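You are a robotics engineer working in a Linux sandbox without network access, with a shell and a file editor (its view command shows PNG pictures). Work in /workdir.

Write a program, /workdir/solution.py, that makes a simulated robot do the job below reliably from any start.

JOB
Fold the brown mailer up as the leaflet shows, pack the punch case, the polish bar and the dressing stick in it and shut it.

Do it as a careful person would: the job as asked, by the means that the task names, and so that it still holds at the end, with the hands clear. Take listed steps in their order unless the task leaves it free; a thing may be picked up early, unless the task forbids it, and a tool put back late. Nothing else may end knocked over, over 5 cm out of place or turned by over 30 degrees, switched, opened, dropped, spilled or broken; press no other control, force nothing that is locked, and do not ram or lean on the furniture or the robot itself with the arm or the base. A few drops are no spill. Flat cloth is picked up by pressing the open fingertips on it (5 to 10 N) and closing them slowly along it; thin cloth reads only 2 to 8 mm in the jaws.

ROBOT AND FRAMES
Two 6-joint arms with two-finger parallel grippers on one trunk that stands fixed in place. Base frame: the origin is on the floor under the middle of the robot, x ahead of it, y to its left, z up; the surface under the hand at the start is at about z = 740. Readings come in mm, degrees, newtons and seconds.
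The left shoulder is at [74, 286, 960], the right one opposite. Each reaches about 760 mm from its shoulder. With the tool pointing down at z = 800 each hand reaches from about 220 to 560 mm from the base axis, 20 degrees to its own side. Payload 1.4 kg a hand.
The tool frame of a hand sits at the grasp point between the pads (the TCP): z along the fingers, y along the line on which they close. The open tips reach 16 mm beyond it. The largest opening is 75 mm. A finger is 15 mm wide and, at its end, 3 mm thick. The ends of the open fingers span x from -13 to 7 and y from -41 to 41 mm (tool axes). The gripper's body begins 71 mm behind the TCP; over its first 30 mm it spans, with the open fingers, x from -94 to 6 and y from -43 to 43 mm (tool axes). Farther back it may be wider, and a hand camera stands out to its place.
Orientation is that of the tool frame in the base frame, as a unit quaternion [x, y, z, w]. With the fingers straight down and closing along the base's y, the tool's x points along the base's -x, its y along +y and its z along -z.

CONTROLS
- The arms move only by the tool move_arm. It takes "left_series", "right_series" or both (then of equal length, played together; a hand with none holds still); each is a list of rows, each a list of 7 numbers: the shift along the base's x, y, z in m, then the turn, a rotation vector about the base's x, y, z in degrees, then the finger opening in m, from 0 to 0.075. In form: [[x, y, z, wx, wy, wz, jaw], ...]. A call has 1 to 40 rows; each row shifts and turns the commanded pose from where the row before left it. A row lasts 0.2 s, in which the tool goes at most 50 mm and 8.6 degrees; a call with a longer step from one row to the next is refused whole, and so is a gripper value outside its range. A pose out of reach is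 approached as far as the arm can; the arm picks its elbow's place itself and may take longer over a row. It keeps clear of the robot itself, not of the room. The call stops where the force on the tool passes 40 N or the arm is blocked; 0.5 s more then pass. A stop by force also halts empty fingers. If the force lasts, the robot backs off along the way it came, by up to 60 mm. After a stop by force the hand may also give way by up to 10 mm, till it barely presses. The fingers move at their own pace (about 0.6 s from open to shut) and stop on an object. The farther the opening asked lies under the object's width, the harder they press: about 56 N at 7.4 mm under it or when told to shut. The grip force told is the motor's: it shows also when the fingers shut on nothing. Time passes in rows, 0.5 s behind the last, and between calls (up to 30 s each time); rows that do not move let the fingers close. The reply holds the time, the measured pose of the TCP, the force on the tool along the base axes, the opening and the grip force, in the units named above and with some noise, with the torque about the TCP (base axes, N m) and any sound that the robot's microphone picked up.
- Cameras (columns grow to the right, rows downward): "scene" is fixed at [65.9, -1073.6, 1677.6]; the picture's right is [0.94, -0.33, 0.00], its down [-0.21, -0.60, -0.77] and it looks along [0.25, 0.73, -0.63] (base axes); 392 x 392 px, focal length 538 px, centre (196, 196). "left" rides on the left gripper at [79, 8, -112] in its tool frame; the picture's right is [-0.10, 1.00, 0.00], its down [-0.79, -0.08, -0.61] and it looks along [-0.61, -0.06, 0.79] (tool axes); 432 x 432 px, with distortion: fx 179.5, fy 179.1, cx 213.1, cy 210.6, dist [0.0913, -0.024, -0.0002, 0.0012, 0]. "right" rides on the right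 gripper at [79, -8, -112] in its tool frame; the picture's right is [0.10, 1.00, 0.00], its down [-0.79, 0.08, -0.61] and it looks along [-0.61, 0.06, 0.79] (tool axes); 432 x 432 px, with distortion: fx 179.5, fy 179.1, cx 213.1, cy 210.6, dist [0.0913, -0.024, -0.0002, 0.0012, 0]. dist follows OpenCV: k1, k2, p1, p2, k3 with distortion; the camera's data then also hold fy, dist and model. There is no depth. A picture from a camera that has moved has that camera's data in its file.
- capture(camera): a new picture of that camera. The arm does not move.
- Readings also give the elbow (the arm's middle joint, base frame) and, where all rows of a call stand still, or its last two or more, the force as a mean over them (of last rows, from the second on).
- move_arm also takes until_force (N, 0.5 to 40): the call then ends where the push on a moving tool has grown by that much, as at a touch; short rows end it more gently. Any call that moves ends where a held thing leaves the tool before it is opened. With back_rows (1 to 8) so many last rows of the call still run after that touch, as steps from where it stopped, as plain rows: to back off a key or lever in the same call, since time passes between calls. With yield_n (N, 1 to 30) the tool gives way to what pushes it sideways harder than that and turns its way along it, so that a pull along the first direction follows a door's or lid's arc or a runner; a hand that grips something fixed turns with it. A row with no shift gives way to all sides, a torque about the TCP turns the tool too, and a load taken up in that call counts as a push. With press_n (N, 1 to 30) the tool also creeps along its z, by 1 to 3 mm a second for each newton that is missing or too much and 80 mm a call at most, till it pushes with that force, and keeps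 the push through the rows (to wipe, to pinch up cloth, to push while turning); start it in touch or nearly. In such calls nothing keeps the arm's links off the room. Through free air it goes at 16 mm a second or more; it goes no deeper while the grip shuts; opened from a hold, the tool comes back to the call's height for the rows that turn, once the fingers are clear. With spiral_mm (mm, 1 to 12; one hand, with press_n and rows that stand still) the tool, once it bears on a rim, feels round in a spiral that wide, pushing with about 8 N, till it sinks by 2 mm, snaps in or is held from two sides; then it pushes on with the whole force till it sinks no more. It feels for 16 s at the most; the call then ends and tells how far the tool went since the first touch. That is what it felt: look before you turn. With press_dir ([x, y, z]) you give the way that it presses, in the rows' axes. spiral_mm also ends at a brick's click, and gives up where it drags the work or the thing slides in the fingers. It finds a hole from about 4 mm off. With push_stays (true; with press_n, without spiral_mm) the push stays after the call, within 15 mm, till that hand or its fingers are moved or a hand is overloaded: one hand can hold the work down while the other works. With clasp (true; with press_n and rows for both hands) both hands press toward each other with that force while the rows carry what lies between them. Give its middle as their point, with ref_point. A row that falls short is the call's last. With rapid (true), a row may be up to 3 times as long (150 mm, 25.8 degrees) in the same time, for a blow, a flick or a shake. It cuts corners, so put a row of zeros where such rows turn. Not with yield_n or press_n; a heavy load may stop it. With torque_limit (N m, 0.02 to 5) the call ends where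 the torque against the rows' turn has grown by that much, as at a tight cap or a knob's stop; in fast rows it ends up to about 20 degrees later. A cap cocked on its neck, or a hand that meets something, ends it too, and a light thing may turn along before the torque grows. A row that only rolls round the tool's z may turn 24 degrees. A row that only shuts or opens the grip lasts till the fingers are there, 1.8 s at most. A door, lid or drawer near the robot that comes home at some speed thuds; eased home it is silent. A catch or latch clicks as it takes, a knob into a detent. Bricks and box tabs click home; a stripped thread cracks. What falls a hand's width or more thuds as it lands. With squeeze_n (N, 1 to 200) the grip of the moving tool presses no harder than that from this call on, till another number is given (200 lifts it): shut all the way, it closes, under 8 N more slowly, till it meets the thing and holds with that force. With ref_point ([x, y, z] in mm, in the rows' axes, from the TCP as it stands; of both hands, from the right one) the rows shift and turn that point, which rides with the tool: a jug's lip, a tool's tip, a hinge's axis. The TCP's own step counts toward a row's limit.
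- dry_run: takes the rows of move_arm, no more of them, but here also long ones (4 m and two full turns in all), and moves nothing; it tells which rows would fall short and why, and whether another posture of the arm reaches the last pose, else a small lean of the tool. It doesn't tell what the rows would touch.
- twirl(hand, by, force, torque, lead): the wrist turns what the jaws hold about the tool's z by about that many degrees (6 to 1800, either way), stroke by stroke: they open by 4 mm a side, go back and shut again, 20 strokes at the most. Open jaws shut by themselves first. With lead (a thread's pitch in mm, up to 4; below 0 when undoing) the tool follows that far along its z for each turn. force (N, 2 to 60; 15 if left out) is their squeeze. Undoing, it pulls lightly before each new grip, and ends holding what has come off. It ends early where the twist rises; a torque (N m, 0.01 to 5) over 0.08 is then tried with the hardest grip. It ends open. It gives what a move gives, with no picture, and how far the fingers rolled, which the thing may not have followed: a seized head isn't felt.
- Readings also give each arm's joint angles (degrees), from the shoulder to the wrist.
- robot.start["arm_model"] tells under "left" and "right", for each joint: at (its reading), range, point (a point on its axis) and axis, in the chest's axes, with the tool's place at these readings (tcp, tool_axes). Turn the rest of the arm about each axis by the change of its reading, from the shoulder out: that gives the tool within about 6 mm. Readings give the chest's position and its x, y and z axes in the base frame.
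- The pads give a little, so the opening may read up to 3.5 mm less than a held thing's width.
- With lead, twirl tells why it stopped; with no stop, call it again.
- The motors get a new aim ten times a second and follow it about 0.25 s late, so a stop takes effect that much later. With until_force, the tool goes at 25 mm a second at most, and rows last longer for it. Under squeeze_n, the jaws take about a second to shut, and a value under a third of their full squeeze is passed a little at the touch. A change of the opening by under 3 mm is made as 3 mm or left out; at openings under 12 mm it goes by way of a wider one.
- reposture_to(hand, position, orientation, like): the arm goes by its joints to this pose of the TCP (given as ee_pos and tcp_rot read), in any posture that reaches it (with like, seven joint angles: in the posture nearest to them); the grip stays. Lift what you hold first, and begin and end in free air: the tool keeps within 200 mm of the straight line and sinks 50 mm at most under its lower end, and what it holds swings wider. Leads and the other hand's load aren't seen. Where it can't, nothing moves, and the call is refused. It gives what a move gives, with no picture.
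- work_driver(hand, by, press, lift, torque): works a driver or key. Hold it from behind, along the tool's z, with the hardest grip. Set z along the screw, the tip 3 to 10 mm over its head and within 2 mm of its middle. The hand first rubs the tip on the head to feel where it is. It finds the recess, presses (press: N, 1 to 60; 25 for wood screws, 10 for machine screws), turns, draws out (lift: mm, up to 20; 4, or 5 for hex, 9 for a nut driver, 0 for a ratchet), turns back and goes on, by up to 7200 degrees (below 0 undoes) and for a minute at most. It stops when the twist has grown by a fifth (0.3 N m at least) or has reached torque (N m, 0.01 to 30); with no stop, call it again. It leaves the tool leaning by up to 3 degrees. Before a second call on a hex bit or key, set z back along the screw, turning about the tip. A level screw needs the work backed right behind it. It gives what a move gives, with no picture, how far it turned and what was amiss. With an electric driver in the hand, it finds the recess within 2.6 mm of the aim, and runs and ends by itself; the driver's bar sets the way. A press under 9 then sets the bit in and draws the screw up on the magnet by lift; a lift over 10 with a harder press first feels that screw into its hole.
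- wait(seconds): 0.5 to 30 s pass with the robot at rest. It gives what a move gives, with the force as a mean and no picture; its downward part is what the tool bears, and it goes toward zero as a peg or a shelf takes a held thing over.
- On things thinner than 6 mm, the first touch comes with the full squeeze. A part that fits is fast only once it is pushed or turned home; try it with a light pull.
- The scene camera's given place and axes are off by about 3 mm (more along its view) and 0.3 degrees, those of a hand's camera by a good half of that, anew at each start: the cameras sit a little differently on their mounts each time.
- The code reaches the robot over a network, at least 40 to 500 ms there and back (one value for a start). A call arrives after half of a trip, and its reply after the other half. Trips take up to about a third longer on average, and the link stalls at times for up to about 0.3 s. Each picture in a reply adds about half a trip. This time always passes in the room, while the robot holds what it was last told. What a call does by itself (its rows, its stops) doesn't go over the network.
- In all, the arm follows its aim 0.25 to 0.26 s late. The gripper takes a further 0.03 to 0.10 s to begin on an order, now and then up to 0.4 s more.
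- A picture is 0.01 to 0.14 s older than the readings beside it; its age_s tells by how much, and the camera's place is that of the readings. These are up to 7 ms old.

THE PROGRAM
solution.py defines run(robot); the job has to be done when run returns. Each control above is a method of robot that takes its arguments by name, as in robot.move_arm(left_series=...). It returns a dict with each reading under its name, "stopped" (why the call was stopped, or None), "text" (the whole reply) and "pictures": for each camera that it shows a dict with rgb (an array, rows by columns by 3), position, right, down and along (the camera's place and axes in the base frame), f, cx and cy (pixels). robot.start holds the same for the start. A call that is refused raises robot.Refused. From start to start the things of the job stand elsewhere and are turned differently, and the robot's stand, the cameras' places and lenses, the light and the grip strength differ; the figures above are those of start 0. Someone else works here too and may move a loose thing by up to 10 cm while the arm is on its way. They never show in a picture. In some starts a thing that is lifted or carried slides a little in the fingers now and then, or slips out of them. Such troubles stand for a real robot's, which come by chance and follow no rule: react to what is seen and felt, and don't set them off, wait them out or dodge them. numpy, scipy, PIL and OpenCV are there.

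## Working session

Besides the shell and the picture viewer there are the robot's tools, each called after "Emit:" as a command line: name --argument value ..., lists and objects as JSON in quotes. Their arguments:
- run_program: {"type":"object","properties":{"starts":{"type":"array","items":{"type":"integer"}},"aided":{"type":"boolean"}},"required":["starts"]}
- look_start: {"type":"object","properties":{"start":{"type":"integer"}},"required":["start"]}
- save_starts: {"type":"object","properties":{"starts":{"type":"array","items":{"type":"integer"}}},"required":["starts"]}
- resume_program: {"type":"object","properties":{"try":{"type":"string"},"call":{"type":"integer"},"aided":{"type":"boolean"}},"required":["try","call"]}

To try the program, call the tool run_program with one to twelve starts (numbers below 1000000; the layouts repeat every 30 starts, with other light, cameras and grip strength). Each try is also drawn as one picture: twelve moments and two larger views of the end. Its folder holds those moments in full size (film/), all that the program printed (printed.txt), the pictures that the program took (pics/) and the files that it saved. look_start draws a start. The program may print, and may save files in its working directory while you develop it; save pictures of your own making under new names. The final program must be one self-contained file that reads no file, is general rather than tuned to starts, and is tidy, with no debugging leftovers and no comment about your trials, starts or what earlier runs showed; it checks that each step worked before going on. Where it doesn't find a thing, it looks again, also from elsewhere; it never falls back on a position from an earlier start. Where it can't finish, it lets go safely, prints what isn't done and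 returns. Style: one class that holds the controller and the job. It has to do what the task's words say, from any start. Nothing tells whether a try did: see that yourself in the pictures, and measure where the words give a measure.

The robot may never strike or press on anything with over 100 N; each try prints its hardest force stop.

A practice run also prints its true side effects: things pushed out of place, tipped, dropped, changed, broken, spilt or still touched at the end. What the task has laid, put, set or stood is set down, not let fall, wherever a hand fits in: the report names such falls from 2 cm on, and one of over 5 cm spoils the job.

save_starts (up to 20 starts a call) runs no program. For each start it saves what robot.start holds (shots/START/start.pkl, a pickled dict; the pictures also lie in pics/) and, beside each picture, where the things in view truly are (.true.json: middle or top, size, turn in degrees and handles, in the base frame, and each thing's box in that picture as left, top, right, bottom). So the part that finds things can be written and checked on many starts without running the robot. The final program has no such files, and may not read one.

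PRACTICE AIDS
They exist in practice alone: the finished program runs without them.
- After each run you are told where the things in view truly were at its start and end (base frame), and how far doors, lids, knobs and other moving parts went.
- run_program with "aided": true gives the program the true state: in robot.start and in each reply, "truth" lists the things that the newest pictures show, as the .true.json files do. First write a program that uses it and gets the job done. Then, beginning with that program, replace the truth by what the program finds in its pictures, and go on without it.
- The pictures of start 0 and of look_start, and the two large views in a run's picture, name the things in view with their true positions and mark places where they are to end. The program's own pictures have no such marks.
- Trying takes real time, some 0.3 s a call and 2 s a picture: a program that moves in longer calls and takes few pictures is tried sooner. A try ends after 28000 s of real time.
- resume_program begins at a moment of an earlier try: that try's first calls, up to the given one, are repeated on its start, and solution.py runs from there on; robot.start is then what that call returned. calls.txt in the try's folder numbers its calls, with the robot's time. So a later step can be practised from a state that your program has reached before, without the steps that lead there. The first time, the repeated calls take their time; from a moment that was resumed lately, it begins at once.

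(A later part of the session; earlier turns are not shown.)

```bash
cd /workdir && ls && cat dev/base2.py
```

```text
dev
kin0.py
lg.sh
mk.sh
mont.py
pics
runs
shots
solution.py
start0
v
import numpy as np, json, cv2, pickle, builtins
from scipy.spatial.transform import Rotation as Rot
np.set_printoptions(precision=1,suppress=True,linewidth=200)
_LOG=None
def print(*a):
    global _LOG
    _LOG=_LOG or open('log.txt','w'); builtins.print(*a,file=_LOG,flush=True)
DOWN=np.diag([-1.,1.,-1.])
SIDE={'left':1,'right':-1}
def rx(a): return Rot.from_euler('x',a,degrees=True).as_matrix()
def ry(a): return Rot.from_euler('y',a,degrees=True).as_matrix()
def rz(a): return Rot.from_euler('z',a,degrees=True).as_matrix()
def rv(v): return Rot.from_rotvec(v,degrees=True).as_matrix()
def vr(R): return Rot.from_matrix(R).as_rotvec(degrees=True)
LO=np.array([-148,-88,2,-88,2,-118.]); HI=np.array([173,118,175,88,178,118.])
def ik(h,p,R):
    s=SIDE[h]
    W=np.asarray(p,float)-44*R[:,0]-166.3*R[:,2]-[60,300*s,960]
    psi=np.degrees(np.arctan2(W[1],W[0]))
    phi,al,ga=Rot.from_matrix(rz(-psi)@R@DOWN).as_euler('YXZ',degrees=True)
    r=np.hypot(W[0],W[1])-20+74*np.sin(np.radians(phi)); z=W[2]+74*np.cos(np.radians(phi))
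    d=np.hypot(r,z); L1,L2=264,252.24
    c=(d*d-L1*L1-L2*L2)/(2*L1*L2)
    if c>1: return None
    e=np.arccos(c)
    q2=np.degrees(np.arctan2(r,z)-np.arctan2(L2*np.sin(e),L1+L2*c))
    q3=np.degrees(e)+13.76
    return np.array([-s*psi,q2,q3,phi+180-q2-q3,90+s*al,s*ga])
def chain(h,q):
    s=SIDE[h]; A=rz(-s*q[0]); o=np.array([60,300*s,960.]); sh=o+A@[20,0,0]; y=A[:,1]
    el=sh+A@ry(q[1])@[0,0,264]; w1=el+A@ry(q[1]+q[2]-13.76)@[0,0,252.24]
    B=A@ry(q[1]+q[2]+q[3]-180); W=w1+B@[0,0,-74]; C=B@rx(s*(q[4]-90)); R=C@rz(s*q[5])@DOWN
    return np.array([o,sh,el,w1,W,W]),np.array([[0,0,-s],y,y,y,s*B[:,0],s*C[:,2]]),W+44*R[:,0]+166.3*R[:,2],R
def fk(h,q): return chain(h,q)[2:]
def margin(h,p,R):
    q=ik(h,p,R)
    if q is None: return -99
    return min((q-LO).min(),(HI-q).min(),q[2]-20)
CAL27={'left':[0.12,0.45,-0.06,-1.42,-0.36,-1.41,-6.51,1.85,1.66,0.16,-0.35,-0.01],'right':[0.16,0.67,0.3,0.52,1.2,0.41,1.46,0.77,-1.01,-0.04,-0.65,0.01]}
BAND=np.array([.17,.42,.42,.3,.32,.32])
KP=np.array([80,80,80,10,10,10.])
class Dev:
    """poses are (TCP, R) in the mailer frame"""
    def __init__(s,robot,cal=CAL27,c=(372.1,45),yaw=0.7):
        s.r=robot; s.last=robot.start; s.cal={h:np.array(cal[h]) for h in SIDE}
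        s.c=np.array([*c,740.]); s.M=rz(yaw); s.A={};s.free=False;s.qc={};s.want={};s.trim={};s.z={};s.w={}
        for h in SIDE: s.reset(h)
        s.jaw={h:s.last[h+'_gripper_width'] for h in SIDE}
    def reset(s,h): s.qc[h]=s.q(h); s.want[h]=s.pose(h); s.trim[h]=np.zeros(6); s.z[h]=np.zeros(6); s.w[h]=np.zeros(6)
    def q(s,h): return ik(h,s.last[h+'_ee_pos'],Rot.from_quat(s.last[h+'_tcp_rot']).as_matrix())
    def pose(s,h):
        e=s.cal[h]; p,R=fk(h,s.q(h)+e[:6]); o=np.array([60,300*SIDE[h],960.]); B=rv(e[9:12])
        return s.M.T@(o+B@(p-o)+e[6:9]-s.c),s.M.T@B@R
    def joints(s,h,p,R):
        e=s.cal[h]; o=np.array([60,300*SIDE[h],960.]); B=rv(e[9:12])
        q=ik(h,o+B.T@(s.c+s.M@p-e[6:9]-o),B.T@s.M@R)
        if q is None: raise RuntimeError(f'out of reach {h} {p}')
        return q-e[:6]
    def steps(s,h,path,v,w,n=None):
        p0,R0=s.want[h]; out=[]; j=s.jaw[h]; w0=s.w[h]
        for wp in path:
            p,R=wp[:2]; p=p0 if p is None else np.array(p,float); R=R0 if R is None else R; j0=j
            if len(wp)>2 and wp[2] is not None: j=wp[2]
            d=p-p0; r=vr(R@R0.T)
            w1=wp[3] if len(wp)>3 else w0
            k=n or int(max(1,np.ceil(np.linalg.norm(d)/v+np.linalg.norm(r)/w*0),np.ceil(np.linalg.norm(r)/w+np.linalg.norm((w1-w0)[:3])/5)))
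            out+=[(p0+d*t/k,rv(r*t/k)@R0,j,w0+(w1-w0)*t/k) for t in range(1,k+1)]
            p0,R0,w0=p,R,w1
        return out
    def rows(s,h,steps):
        out=[]; q0=s.joints(h,*s.want[h]); p0,R0=fk(h,s.qc[h])
        for p,R,j,w in steps:
            q=s.joints(h,p,R); s.z[h]=np.clip(s.z[h]+(q-q0)/0.1,-1,1); q0=q
            pts,ax,tcp,_=chain(h,q); tau=np.cross(ax,(tcp-pts)/1000)@s.M@w[:3]+ax@s.M@w[3:]
            s.qc[h]=q+BAND*s.z[h]+s.trim[h]+np.degrees(tau/KP); p1,R1=fk(h,s.qc[h])
            out.append(np.array([*((p1-p0)/1000),*vr(R1@R0.T),min(j,75)/1000])); p0,R0=p1,R1
        s.want[h]=(p,R); s.jaw[h]=j; s.w[h]=w
        return out
    def go(s,left=None,right=None,v=35,w=7,n=None,hold=0,quiet=False,**kw):
        st={h:s.steps(h,pa if isinstance(pa,list) else [pa],v,w,n) for h,pa in (('left',left),('right',right)) if pa is not None}
        N=max(map(len,st.values()))+hold
        for h in st: st[h]+=[st[h][-1]]*(N-len(st[h]))
        rows={h:s.rows(h,st[h]) for h in st}; out={h:[] for h in st}
        if MOCK: s.r.plan(s,st)
        for i in range(N):
            k=int(max(max(np.linalg.norm(r[i][:3])/0.048,np.linalg.norm(r[i][3:6])/8.4) for r in rows.values()))+1
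            for h in st: out[h]+=[[*(rows[h][i][:6]/k),rows[h][i][6]]]*k
        for i in range(0,len(out[h]),40):
            s.last=s.r.move_arm(**{h+'_series':out[h][i:i+40] for h in st},**kw)
            extra=[l for l in s.last['text'].split('\n') if not l.startswith(('stops so far','left_','right_','chest','time','left joints','right joints'))]
            if s.last['stopped'] or any('out of reach' in l for l in extra):
                for h in st: s.reset(h)
                break
        if not quiet:
            for h in st: s.show(h)
        s.delta(s.last)
        if extra or s.last['stopped']: print('   !!',[e[:170] for e in extra])
        return s.last
    def travel(s,**goal):
        paths={}
        for h,g in goal.items():
            paths[h]=[]; a=s.want[h]
            for b in g if isinstance(g,list) else [g]:
                q0,q1=(ik(h,s.c+s.M@x[0],s.M@x[1]) for x in (a,b)); a=b
                n=int(max(abs(q1-q0).max()/7,np.linalg.norm(fk(h,q0)[0]-fk(h,q1)[0])/35))+1
                for t in range(1,n+1):
                    p,R=fk(h,q0+(q1-q0)*t/n); paths[h].append((s.M.T@(p-s.c),s.M.T@R,b[2],np.zeros(6)))
        s.free=True; s.go(**paths,n=1,quiet=True); s.free=False
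    def settle(s,*hs,tol=0.8,quiet=True):
        for it in range(4):
            bad=[h for h in hs if np.linalg.norm(s.pose(h)[0]-s.want[h][0])>tol]
            if not bad: break
            for h in bad:
                e=s.joints(h,*s.want[h])-s.q(h); z=np.where(abs(e)>0.06,np.sign(e),s.z[h])
                s.trim[h]+=np.where(z==s.z[h],e,0); s.z[h]=z
            s.go(**{h:(None,None) for h in bad},hold=1,quiet=quiet is not False)
        if quiet:
            for h in hs: s.show(h,f'settled {it}')
    def show(s,h,tag=''):
        p,R=s.pose(h); c,C=s.want[h]
        print(f"t{s.last['time']} {h[0]} tip{p+16*R[:,2]} err{p-c} {vr(R@C.T)} F{s.last[h+'_force']} jaw {s.last[h+'_gripper_width']} {tag}")
    def snap(s,cam): return s.r.capture(camera=cam)
    def delta(s,r,tag=None):
        T={t['name'].replace('brown mailer ',''):t for t in r.get('truth',[])}; m=T.get('brown mailer'); old=s.__dict__.setdefault('seen',{})
        new={''.join(w[0] for w in n.split()):t['now'] for n,t in sorted(T.items()) if 'now' in t}
        ch={k:v for k,v in new.items() if abs(v-old.get(k,0))>1.5}; old.update(ch)
        if m and np.abs(np.r_[m['centre'],m['yaw']*2,m['tilt']*2]-old.get('m',0)).max()>2.5: old['m']=np.r_[m['centre'],m['yaw']*2,m['tilt']*2]; ch['m']=[int(v) for v in (*m['centre'],m['yaw']+90,m['tilt'])]
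        if ch or tag: print(f"   > {s.last['time']:.0f}",tag or '',' '.join(f'{k}={v}' for k,v in ch.items()))
        return T
    def angles(s,cam='scene',tag=''): return s.delta(s.r.capture(camera=cam) if cam else s.last,str(tag))
def at(p,R=np.eye(3),jaw=None,f=(0,0,16),push=(),M=(0,0,0)):
    R=R@DOWN; w=np.r_[0,0,0,M].astype(float)
    for F,pt in push: w+=np.r_[F,np.cross(R@pt/1000,F)]
    return (np.array(p,float)-R@f,R,jaw,w)
def track(d,T):
    m=T.get('brown mailer')
    if m is None: return
    c=np.array(m['centre'][:2]+[740.]); M=rz(m['yaw']+90)
    for h in SIDE:
        p,R=d.want[h]; d.want[h]=(M.T@(d.M@p+d.c-c),M.T@d.M@R)
    d.c,d.M=c,M
```

```bash
cd /workdir && cat dev/geo.py dev/ops.py dev/ops2.py dev/e30.py dev/e31.py
```

```text
def _mir(pts): return pts+[(x,-y) for x,y in pts[::-1]]
PANELS={'base':(None,None,None,_mir([(-59,98),(59,98)])),
 'fw':('base',(-59,0),(0,1),_mir([(-121.5,0.01),(-124.4,7.1),(-131.5,10),(-131.5,95),(-59,95)])),
 'bw':('base',(59,0),(0,-1),_mir([(59,95),(131.7,95)])),
 'lid':('bw',(131.7,0),(0,-1),_mir([(131.7,87.3),(246.7,87.3)])),
 'tuck':('lid',(246.7,0),(0,-1),_mir([(246.7,85),(290,83),(305,78),(311,70),(313,60)]))}
_ear=[(130,95),(127.5,125),(113.5,150.3),(65,150.3),(61.5,146.5),(61.5,95)]
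_wing=[(133.5,87.3),(135.5,100),(140,110),(147,120),(157,131),(170,143),(181,152),(216,152),(238,87.3)]
for _n,_s in (('l',1),('r',-1)):
    _f=lambda pts,k=1:[(k*x,_s*y) for x,y in pts]
    PANELS[_n+'fe']=('fw',(0,_s*95),(_s,0),_f(_ear,-1)); PANELS[_n+'be']=('bw',(0,_s*95),(_s,0),_f(_ear))
    PANELS[_n+'wing']=('lid',(0,_s*87.3),(_s,0),_f(_wing))
    PANELS[_n+'ow']=('base',(0,_s*98),(_s,0),_f([(-59.7,98),(-59.7,171.3),(59.7,171.3),(59.7,98)]))
    PANELS[_n+'wt']=(_n+'ow',(0,_s*171.3),(_s,0),_f([(-57,171.3),(-57,178.2),(57,178.2),(57,171.3)]))
    PANELS[_n+'iw']=(_n+'wt',(0,_s*178.2),(_s,0),_f([(-56,178.2),(-54.3,249.3),(-41,249.3),(-41,253),(-21,253),(-21,249.3),(21,249.3),(21,253),(41,253),(41,249.3),(54.3,249.3),(56,178.2)]))
def frame(n,A):
    """(R,t): flat blank coordinates -> mailer frame"""
    par,pt,ax,_=PANELS[n]
    if par is None: return np.eye(3),np.zeros(3)
    R0,t0=frame(par,A); o=np.array([*pt,1.5]); R=rv(np.array([*ax,0.])*A.get(n,0))
    return R0@R,R0@(o-R@o)+t0
def spot(n,A,p): R,t=frame(n,A); return R@np.array([*p,1.5][:3],float)+t
def face(n,A,p,az,flip=1,j=None,F=(0,0,0),M=(0,0,0),at_=None,tilt=0):
    """face grip: tip at flat point p, hand lying toward azimuth az (flat), tilt lifts it off the panel's plane"""
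    R,t=frame(n,A); Q=rz(az)@ry(-tilt); z=-Q[:,0]; y=flip*Q[:,2]; T=R@np.c_[np.cross(y,z),y,z]; tip=spot(n,A,p); tcp=tip-T@[-1,0,16]
    F=np.array(F,float); pt=tip if at_ is None else at_
    return (tcp,T,j,np.r_[F,np.array(M)+np.cross((pt-tcp)/1000,F)])
MOCK=False
def drag(d,h,x,y,yaw,spot=(0,0)):
    s=SIDE[h]
    if MOCK: return track(d,{'brown mailer':{'centre':[x,y,741],'yaw':yaw-90}})
    for it in range(3):
        Mn=d.M.T@rz(yaw); cn=d.M.T@(np.array([x,y,740.])-d.c)
        if np.linalg.norm(cn)<4 and abs(vr(Mn)[2])<1.5: break
        R=rz(-s*30); p=np.array([*spot,0.]); f=(0,0,16)
        d.go(**{h:at(p+[0,0,30],R,75,f)},quiet=True); d.go(**{h:at(p+[0,0,2],R,75,f)},v=10,quiet=True)
        e=cn/(np.linalg.norm(cn)+1); push=[(np.array([0,0,-8])+e*4.5,f)]
        d.go(**{h:[at(p+[0,0,2],R,75,f,[([0,0,-8],f)]),at(p+[0,0,2],R,75,f,push),at(cn+Mn@p+[0,0,2],Mn@R,75,f,push,(0,0,0.2*np.tanh(vr(Mn)[2]/2)))]},v=10,w=3)
        d.go(**{h:[at(cn+Mn@p+[0,0,2],Mn@R,75,f),at(cn+Mn@p+[0,0,30],Mn@R,75,f)]},v=10,w=3,quiet=True)
        track(d,d.angles(h,'drag'))
def pinch(d,h,H,az,L,top,tilt=0,roll=90,g=3,look=(),flat=True,keep=False):
    """hinge point H; the panel points along rz(az)@(-x)"""
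    A=rz(az); sy=-np.sign(roll); jaw=min(75,L-g+6.5); fx=7 if tilt*roll>0 else -9 if tilt*roll<0 else -1
    F=(fx,sy*jaw/2,16); B=rx(tilt)@rz(roll); H=np.array([*H,0.])+A@[-g,0,0]
    P=lambda z,a,j=None,far=0,near=0:at(H+[0,0,z],A@ry(a)@B,j,F,[([0,0,-far],(fx,sy*(jaw/2+1),16)),([0,0,-near],(fx,-sy*(jaw/2+1),16))])
    go=lambda p,**k:d.go(**{h:p},**k)
    go(P(30,-2.6,jaw),quiet=True); go(P(8,-2.6),v=15,quiet=True); d.settle(h,quiet=None)
    go([P(0,-2.6),P(0,-2.6,far=16,near=1)],v=4,hold=1,quiet=True)
    go([P(0,b,max(0,jaw-25),far=16) for b in np.linspace(-2.6,1,15)[1:]]+[P(0,b,far=16,near=-1) for b in (2,4,7)],n=1,squeeze_n=10); a0=7
    for a in (*look,top):
        go([P(0,b,far=14,near=-2) for b in np.linspace(a0,a,int((a-a0)/5)+2)[1:]]); d.angles(h,a); a0=a
    if keep: return P
    go(P(3,top,75),hold=2,quiet=True,squeeze_n=200); track(d,d.angles(h,'free'))
    return P
def hold(d,h,x,y,N=14,lean=35):
    s=SIDE[h]; R=rx(-s*lean)@rz(-s*60); f=(7,0,16)
    d.go(**{h:at([x,y,110],R,0,f)},quiet=True); d.go(**{h:at([x,y,10],R,0,f)},v=20,quiet=True)
    d.go(**{h:[at([x,y,2],R,0,f),at([x,y,2],R,0,f,[([0,0,-N],f)])]},v=4,hold=1,quiet=True)
    return lambda:d.go(**{h:[at([x,y,2],R,0,f),at([x,y,110],R,0,f)]},quiet=True)
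def wingpose(s,th,psi,w,beta,l=62,r=42,j=None,F=0,off=0):
    """grip on the lid wing: back wall th, lid direction psi, wing angle w"""
    Hl=np.array([59,0,1.5])+ry(-th)@[72.7,0,0]; A=ry(-psi); Wg=A@rx(s*w)
    p=Hl+A@[l,s*87.3,0]+Wg@[0,s*r,off]
    R=Wg@rz(-s*beta)@rx(-s*90)
    n=ry(-th)@[0,0,1]; Mb=0.0052*(0.4*th+8); Ml=0.0048*(0.4*abs(th-psi)+8)*np.clip((th-psi)/13,-1,1); Fv=F*n*(Mb+Ml)/0.0727
    return at(p,R,j,(-1,0,16),[(Fv,(-1,0,16))],M=np.cross((Hl-p)/1000,Fv)+F*np.array([0,Ml,0]))
def side_wall(d,h,crease=True,fin=200,seq2=([(30,25,44),(55,28,46),(75,30,48)],[(90,35,51),(95,48,54)],[(95,60,56),(95,72,58)],[(92,84,58),(90,90,58)]),lb=10):
    s=SIDE[h]
    if crease:
        d.go(**{h:at([0,s*215,120],np.eye(3),75)},quiet=True)
        P=pinch(d,h,(0,s*178.2),-s*90,71.1,35,5*s,roll=90*s)
        d.go(**{h:[P(15,25),P(50,0)]},quiet=True)
    un=lambda a:np.array([0,s*np.cos(np.radians(a)),np.sin(np.radians(a))])
    def pt(a,b,c,r=50): return np.array([0,s*98,1.5])+73.3*un(a)+6.9*un(a+b)+r*un(a+b+c)-1.5*un(a+b+c+90)
    def B(p,t,j,F=(0,0,0)): f=(0,-s*j/2,16); return at(p,ry(-lb)@rx(-s*t),j,f,[(np.array(F),f)])
    M=0.1; go=lambda p,**k:d.go(**{h:p},**k)
    go([B([0,s*270,60],50,0),B([0,s*262,8],50,0)],quiet=True); go(B([0,s*238,5],50,0),v=8,quiet=True)
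    seq=[(3,2,18),(15,5,20),(30,7,22),(45,8,22),(65,8,22),(80,8,22)]
    go([B(pt(*q,r=r)-4*un(sum(q)+90),50,0,un(sum(q)+90)*M/0.12) for q,r in zip(seq,np.linspace(55,44,6))],v=12,quiet=True); d.angles(h,'up')
    def pin(b,c,r,a=88,zA=35):
        p=pt(a,b,c,r); dw=abs(p[1]-s*101); dz=np.clip(p[2]-zA,0,np.sqrt(max(75**2-dw**2,0)))
        return B(p,np.degrees(np.arctan2(dz,dw)),np.hypot(dz,dw),un(a+b+c+90)*M/0.05*[1,0,1]+un(a+b+c)*2*[1,0,1])
    go(B(pt(80,8,22,44)-2*un(200),50,75,un(200)*1.2),hold=2,quiet=True)
    for part in seq2:
        r=go([pin(*q) for q in part],n=3,squeeze_n=fin); d.angles(h,part[-1])
    r=go((None,None,0),hold=3); d.angles(h,'sq')
def park(s): return at([-40,s*290,190],rx(-s*10))
HAND={1:'left',-1:'right'}
def back_off(d,h,dist,j=None):
    p,R=d.want[h]; return (p-dist*R[:,2],R,j,np.zeros(6))
def holder(d,s,x,y,N=14,R=None):
    h=HAND[s]; R=rx(-s*35)@rz(-s*70) if R is None else R; f=(7,0,16); up=lambda z:at([x,y,z],R,0,f)
    d.travel(**{h:up(115)}); d.go(**{h:up(10)},v=20,quiet=True)
    d.go(**{h:[up(2),at([x,y,2],R,0,f,[([0,0,-N],f)])]},v=4,hold=1,quiet=True)
    return lambda:d.go(**{h:[up(2),up(115)]},quiet=True)
def back_wall(d,top=152):
    th=58
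    d.travel(right=[at([-20,-117,140],rz(0),75),at([90,-117,90],rz(90),75)],left=park(1))
    P=pinch(d,'right',(59,-117),180,69.5,th+1,0,roll=-90,g=-1,keep=True); d.A['bw']=th
    M=lambda t:0.0052*(0.4*t+8)
    def W(t,j=None,out=0,m=0): return face('lbe',{'bw':t,'lbe':np.interp(t,[58,80,105,135],[5,0,0,-9])},(112+0.44*out,131+0.9*out),63,-1,j,M=(0,-m,0))
    d.travel(left=W(th,36,out=32)); d.go(left=W(th),v=20); d.go(left=W(th,0),hold=3,squeeze_n=200); d.angles('left','grip')
    d.go(right=P(3,th,75),left=W(th,m=M(th)),hold=2,quiet=True); d.go(right=[P(25,th-5),at([20,-215,130],rx(25)@rz(90),0)],quiet=True); d.angles('left','away')
    a=th
    for b in (90,115,135):
        d.A['bw']=b; d.go(left=[W(t,m=M(t)) for t in np.linspace(a,b,6)[1:]]); d.angles('left',b); a=b
    back_press(d,top,W)
def back_press(d,top,W):
    def Q(t,off=0,F=0,r=62):
        u=ry(-t)@[1,0,0]; n=ry(-t)@[0,0,1]; f=(-1,3,16)
        return at(np.array([59,-45,1.5])+r*u-(1.5+off)*n,rx(15)@rz(90),0,f,[(F*np.array([-0.1,0,-1]),f)])
    d.travel(right=[at([110,-215,130],rx(20)@rz(90),0),at([70,-45,110],rx(15)@rz(90),0)]); d.go(right=Q(135,12),v=15,quiet=True); track(d,d.angles('left','near')); d.go(right=[Q(135),Q(135,F=7)],v=4,left=W(135),hold=1); d.angles('left','press')
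    d.go(left=W(135,36),hold=2); d.go(left=W(135,out=32)); d.angles('left','off'); d.go(left=(d.want['left'][0]+[0,0,70],None),quiet=True)
    for b in (142,148,top):
        d.go(right=Q(b,F=np.interp(b,[135,142,152],[7,12,17])),n=3,hold=1); d.angles('left',b)
    d.go(right=[Q(t,F=np.interp(t,[83,152],[0,7])) for t in np.linspace(top,125,5)]); d.angles('left','back')
    d.go(right=at([135,-45,90],rx(15)@rz(90),0),v=45); track(d,d.angles('left','free')); d.A['bw']=85
    d.travel(right=[at([120,-230,130],rx(20)@rz(90),0),park(-1)],left=park(1)); track(d,d.angles('scene'))
def drag3(d,x,y,yaw,Y=205,N=6,first=True):
    goal=np.array([x,y,740.]); f=(0,0,16)
    def G(s,z,u=0,N=0,Ff=0):
        cn=d.M.T@(goal-d.c); a=vr(d.M.T@rz(yaw))[2]; p0=np.array([0,s*Y,0.]); p=u*cn+rz(u*a)@p0; e=cn+rz(a)@p0-p0
        return at(p+[0,0,z],d.M.T@rx(-s*8)@rz(-s*45),0,f,[(np.array([0,0,-N])+Ff*e/(np.linalg.norm(e)+2),f)])
    for it in range(3):
        cn=d.M.T@(goal-d.c); a=vr(d.M.T@rz(yaw))[2]
        if np.linalg.norm(cn)<8 and abs(a)<2.5: break
        both=lambda fn,**k:d.go(**{HAND[s]:fn(s) for s in (1,-1)},quiet=True,**k)
        if it==0: d.travel(**{HAND[s]:G(s,110) for s in (1,-1)})
        both(lambda s:G(s,14)); both(lambda s:[G(s,2),G(s,2,N=N)],n=3)
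        n=int((np.linalg.norm(cn)+abs(a)*3.6)/10)+2
        both(lambda s:[G(s,2,u,N,0.55*N) for u in np.linspace(0,1,n)]+[G(s,2,1,N,0.55*N)]*2+[G(s,2,1,N/2,0.27*N),G(s,2,1),G(s,14,1),G(s,30,1)],n=1)
        track(d,{'brown mailer':{'centre':[x,y,741],'yaw':yaw-90}} if MOCK else d.angles('scene','drag'))
    d.go(**{h:(d.want[h][0]+[0,0,90],None) for h in SIDE},quiet=True)
def front_wall(d,top=152,y=-68):
    d.travel(right=at([-97,y,110],rz(-90),75),left=at([20,110,130],rx(-25),0))
    P=pinch(d,'right',(-59,y),0,72.5,30,0,roll=-90)
    d.go(right=[P(12,b) for b in (20,5)],quiet=True)
    def H(t,r,off=0,Fr=0,Ft=0,dep=9,j=75,Fz=0):
        u=ry(t)@[-1,0,0]; n=ry(t)@[0,0,1]; f=(-1,-j/2,16-dep)
        return at(np.array([-59,y,1.5])+r*u+(off-1.5)*n,rz(-90),j,f,[(Ft*n-Fr*u+[0,0,-Fz],f)])
    M=lambda t:0.0052*(0.4*t+8)
    d.go(right=H(11,80),v=10,quiet=True); free=holder(d,1,28,-5,20,rx(-38))
    d.settle('right'); d.go(right=H(11,72.5,Fr=4),v=4,hold=1); d.angles('left','hook')
    a=11
    for b in (30,60,85):
        d.A['fw']=b; d.go(right=[H(t,72.5,Fr=np.interp(t,[40,80],[4,0]),Ft=M(t)/0.0725,dep=np.interp(t,[60,85],[9,14]),j=np.interp(t,[60,85],[75,28])) for t in np.linspace(a,b,6)[1:]]); a=b
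    for b in (110,135):
        d.A['fw']=b; d.go(right=[H(t,59,Ft=M(t)/0.059,dep=0,j=28) for t in np.linspace(a,b,5)[1:]]); a=b
    d.go(right=H(137,59,Ft=1,Fz=7,dep=0,j=28),n=3); free(); track(d,d.angles('left','free'))
    for b,F in ((145,11),(top,16)):
        d.go(right=H(b,59,Ft=1,Fz=F,dep=0,j=28),n=3,hold=1)
    d.go(right=[H(t,59,Fz=np.interp(t,[83,152],[0,7]),dep=0,j=28) for t in np.linspace(top,125,5)])
    d.go(right=[H(t,59,dep=0,j=28) for t in (110,95,85)],v=30,quiet=True)
    d.go(right=H(85,130,dep=0,j=28),quiet=True); d.A.update(fw=83,lfe=-10,rfe=-10); track(d,d.angles('left','done'))
def run(robot):
    d=Dev(robot); d.travel(left=park(1),right=park(-1)); d.angles()
    drag3(d,X0,-40,20)
    front_wall(d); d.travel(left=park(1),right=park(-1)); d.angles()
    drag3(d,min(X0,350),-15,0)
    back_wall(d)
X0=320
def run(robot):
    d=Dev(robot); track(d,d.angles('right')); d.A={'fw':84}
    P=pinch(d,'right',(59,-117),180,69.5,59,0,roll=-90,g=-1,keep=True,look=(10,14,18,24,30,38,46,52))
```

Emit:
resume_program --try "048_start27" --call 61 --aided true

```text
start 27: the program ran to its end; ended at 146 s after 27 calls; force stops 0; side effects: parcel right back ear is still touched; parcel right side is still touched; picture: runs/049_start27/film.png
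truly, at the start (base frame, mm): brown mailer middle [372.0, 45.0, 741.0], turned -89.0 degrees; punch case middle [620.0, 321.0, 748.0], turned 93.0 degrees; brown mailer inside top [376.0, 45.0, 743.0], turned -89.0 degrees; polish bar middle [560.0, -230.0, 748.0], turned 149.0 degrees; dressing stick middle [361.0, -315.0, 748.0], turned -6.0 degrees; brown mailer right inner wall middle [376.0, -169.0, 741.0], turned to 0.0 degrees (shut 90.0, open 0.0); brown mailer right wall top middle [375.0, -130.0, 741.0], turned to 0.0 degrees (shut 90.0, open 0.0); brown mailer right outer wall middle [375.0, -90.0, 741.0], turned to -0.0 degrees (shut 90.0, open 0.0); brown mailer left front ear middle [276.0, 165.0, 741.0], turned to -0.0 degrees (shut 90.0, open 0.0); brown mailer left outer wall middle [370.0, 180.0, 741.0], turned to -0.0 degrees (shut 90.0, open 0.0); brown mailer right back ear middle [469.0, -75.0, 741.0], turned to 0.0 degrees (shut 90.0, open 0.0); brown mailer front wall middle [277.0, 43.0, 741.0], turned to -0.0 degrees (shut 90.0, open 0.0); brown mailer right front ear middle [280.0, -78.0, 741.0], turned to -0.0 degrees (shut 90.0, open 0.0); brown mailer left wall top middle [370.0, 220.0, 741.0], turned to 0.0 degrees (shut 90.0, open 0.0); brown mailer left inner wall middle [369.0, 259.0, 741.0], turned to 0.0 degrees (shut 90.0, open 0.0); brown mailer left back ear middle [465.0, 168.0, 741.0], turned to 0.0 degrees (shut 90.0, open 0.0)
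truly, at the end (base frame, mm): brown mailer middle [354.0, -18.0, 742.0], turned -89.0 degrees; punch case middle [620.0, 321.0, 748.0], turned 93.0 degrees; brown mailer inside top [358.0, -18.0, 743.0], turned -89.0 degrees; polish bar middle [563.0, -230.0, 748.0], turned 148.0 degrees; dressing stick middle [361.0, -315.0, 748.0], turned -6.0 degrees; brown mailer right back ear middle [431.0, -138.0, 773.0], turned to 6.3 degrees (shut 90.0, open 0.0); brown mailer right outer wall middle [356.0, -153.0, 741.0], turned to -0.0 degrees (shut 90.0, open 0.0); brown mailer right wall top middle [357.0, -193.0, 741.0], turned to 0.1 degrees (shut 90.0, open 0.0); brown mailer right lid wing middle [484.0, -130.0, 852.0], turned to 0.0 degrees (shut 90.0, open 0.0); brown mailer back wall middle [432.0, -17.0, 773.0], turned to 58.1 degrees (shut 90.0, open 0.0); brown mailer right inner wall middle [358.0, -232.0, 742.0], turned to 0.1 degrees (shut 90.0, open 0.0); brown mailer right front ear middle [290.0, -141.0, 776.0], turned to -7.4 degrees (shut 90.0, open 0.0); brown mailer lid middle [482.0, -16.0, 852.0], turned to -0.0 degrees (shut 90.0, open 0.0); brown mailer front wall middle [291.0, -19.0, 778.0], turned to 84.1 degrees (shut 90.0, open 0.0); brown mailer tuck flap middle [529.0, -15.0, 929.0], turned to -0.0 degrees (shut 90.0, open 0.0); brown mailer left inner wall middle [349.0, 196.0, 742.0], turned to 0.1 degrees (shut 90.0, open 0.0)
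truly, parts that move: brown mailer right inner wall turns from 90 (shut) to 0 (open) degrees: 0 at the start, 0 to 0.1 on the way, 0.1 at the end; brown mailer right wall top turns from 90 (shut) to 0 (open) degrees: 0 at the start, -0.1 to 0.1 on the way, 0.1 at the end; brown mailer right outer wall turns from 90 (shut) to 0 (open) degrees: -0 at the start, -0 to 0.1 on the way, -0 at the end; brown mailer left front ear turns from 90 (shut) to 0 (open) degrees: -0 at the start, -19.5 to -0 on the way, -7.4 at the end; brown mailer left outer wall turns from 90 (shut) to 0 (open) degrees: -0 at the start, -0 to -0 on the way, 0 at the end; brown mailer right back ear turns from 90 (shut) to 0 (open) degrees: 0 at the start, 0 to 7.9 on the way, 6.3 at the end; brown mailer front wall turns from 90 (shut) to 0 (open) degrees: -0 at the start, -0 to 146 on the way, 84.1 at the end; brown mailer right front ear turns from 90 (shut) to 0 (open) degrees: -0 at the start, -19.5 to 0.1 on the way, -7.4 at the end
```

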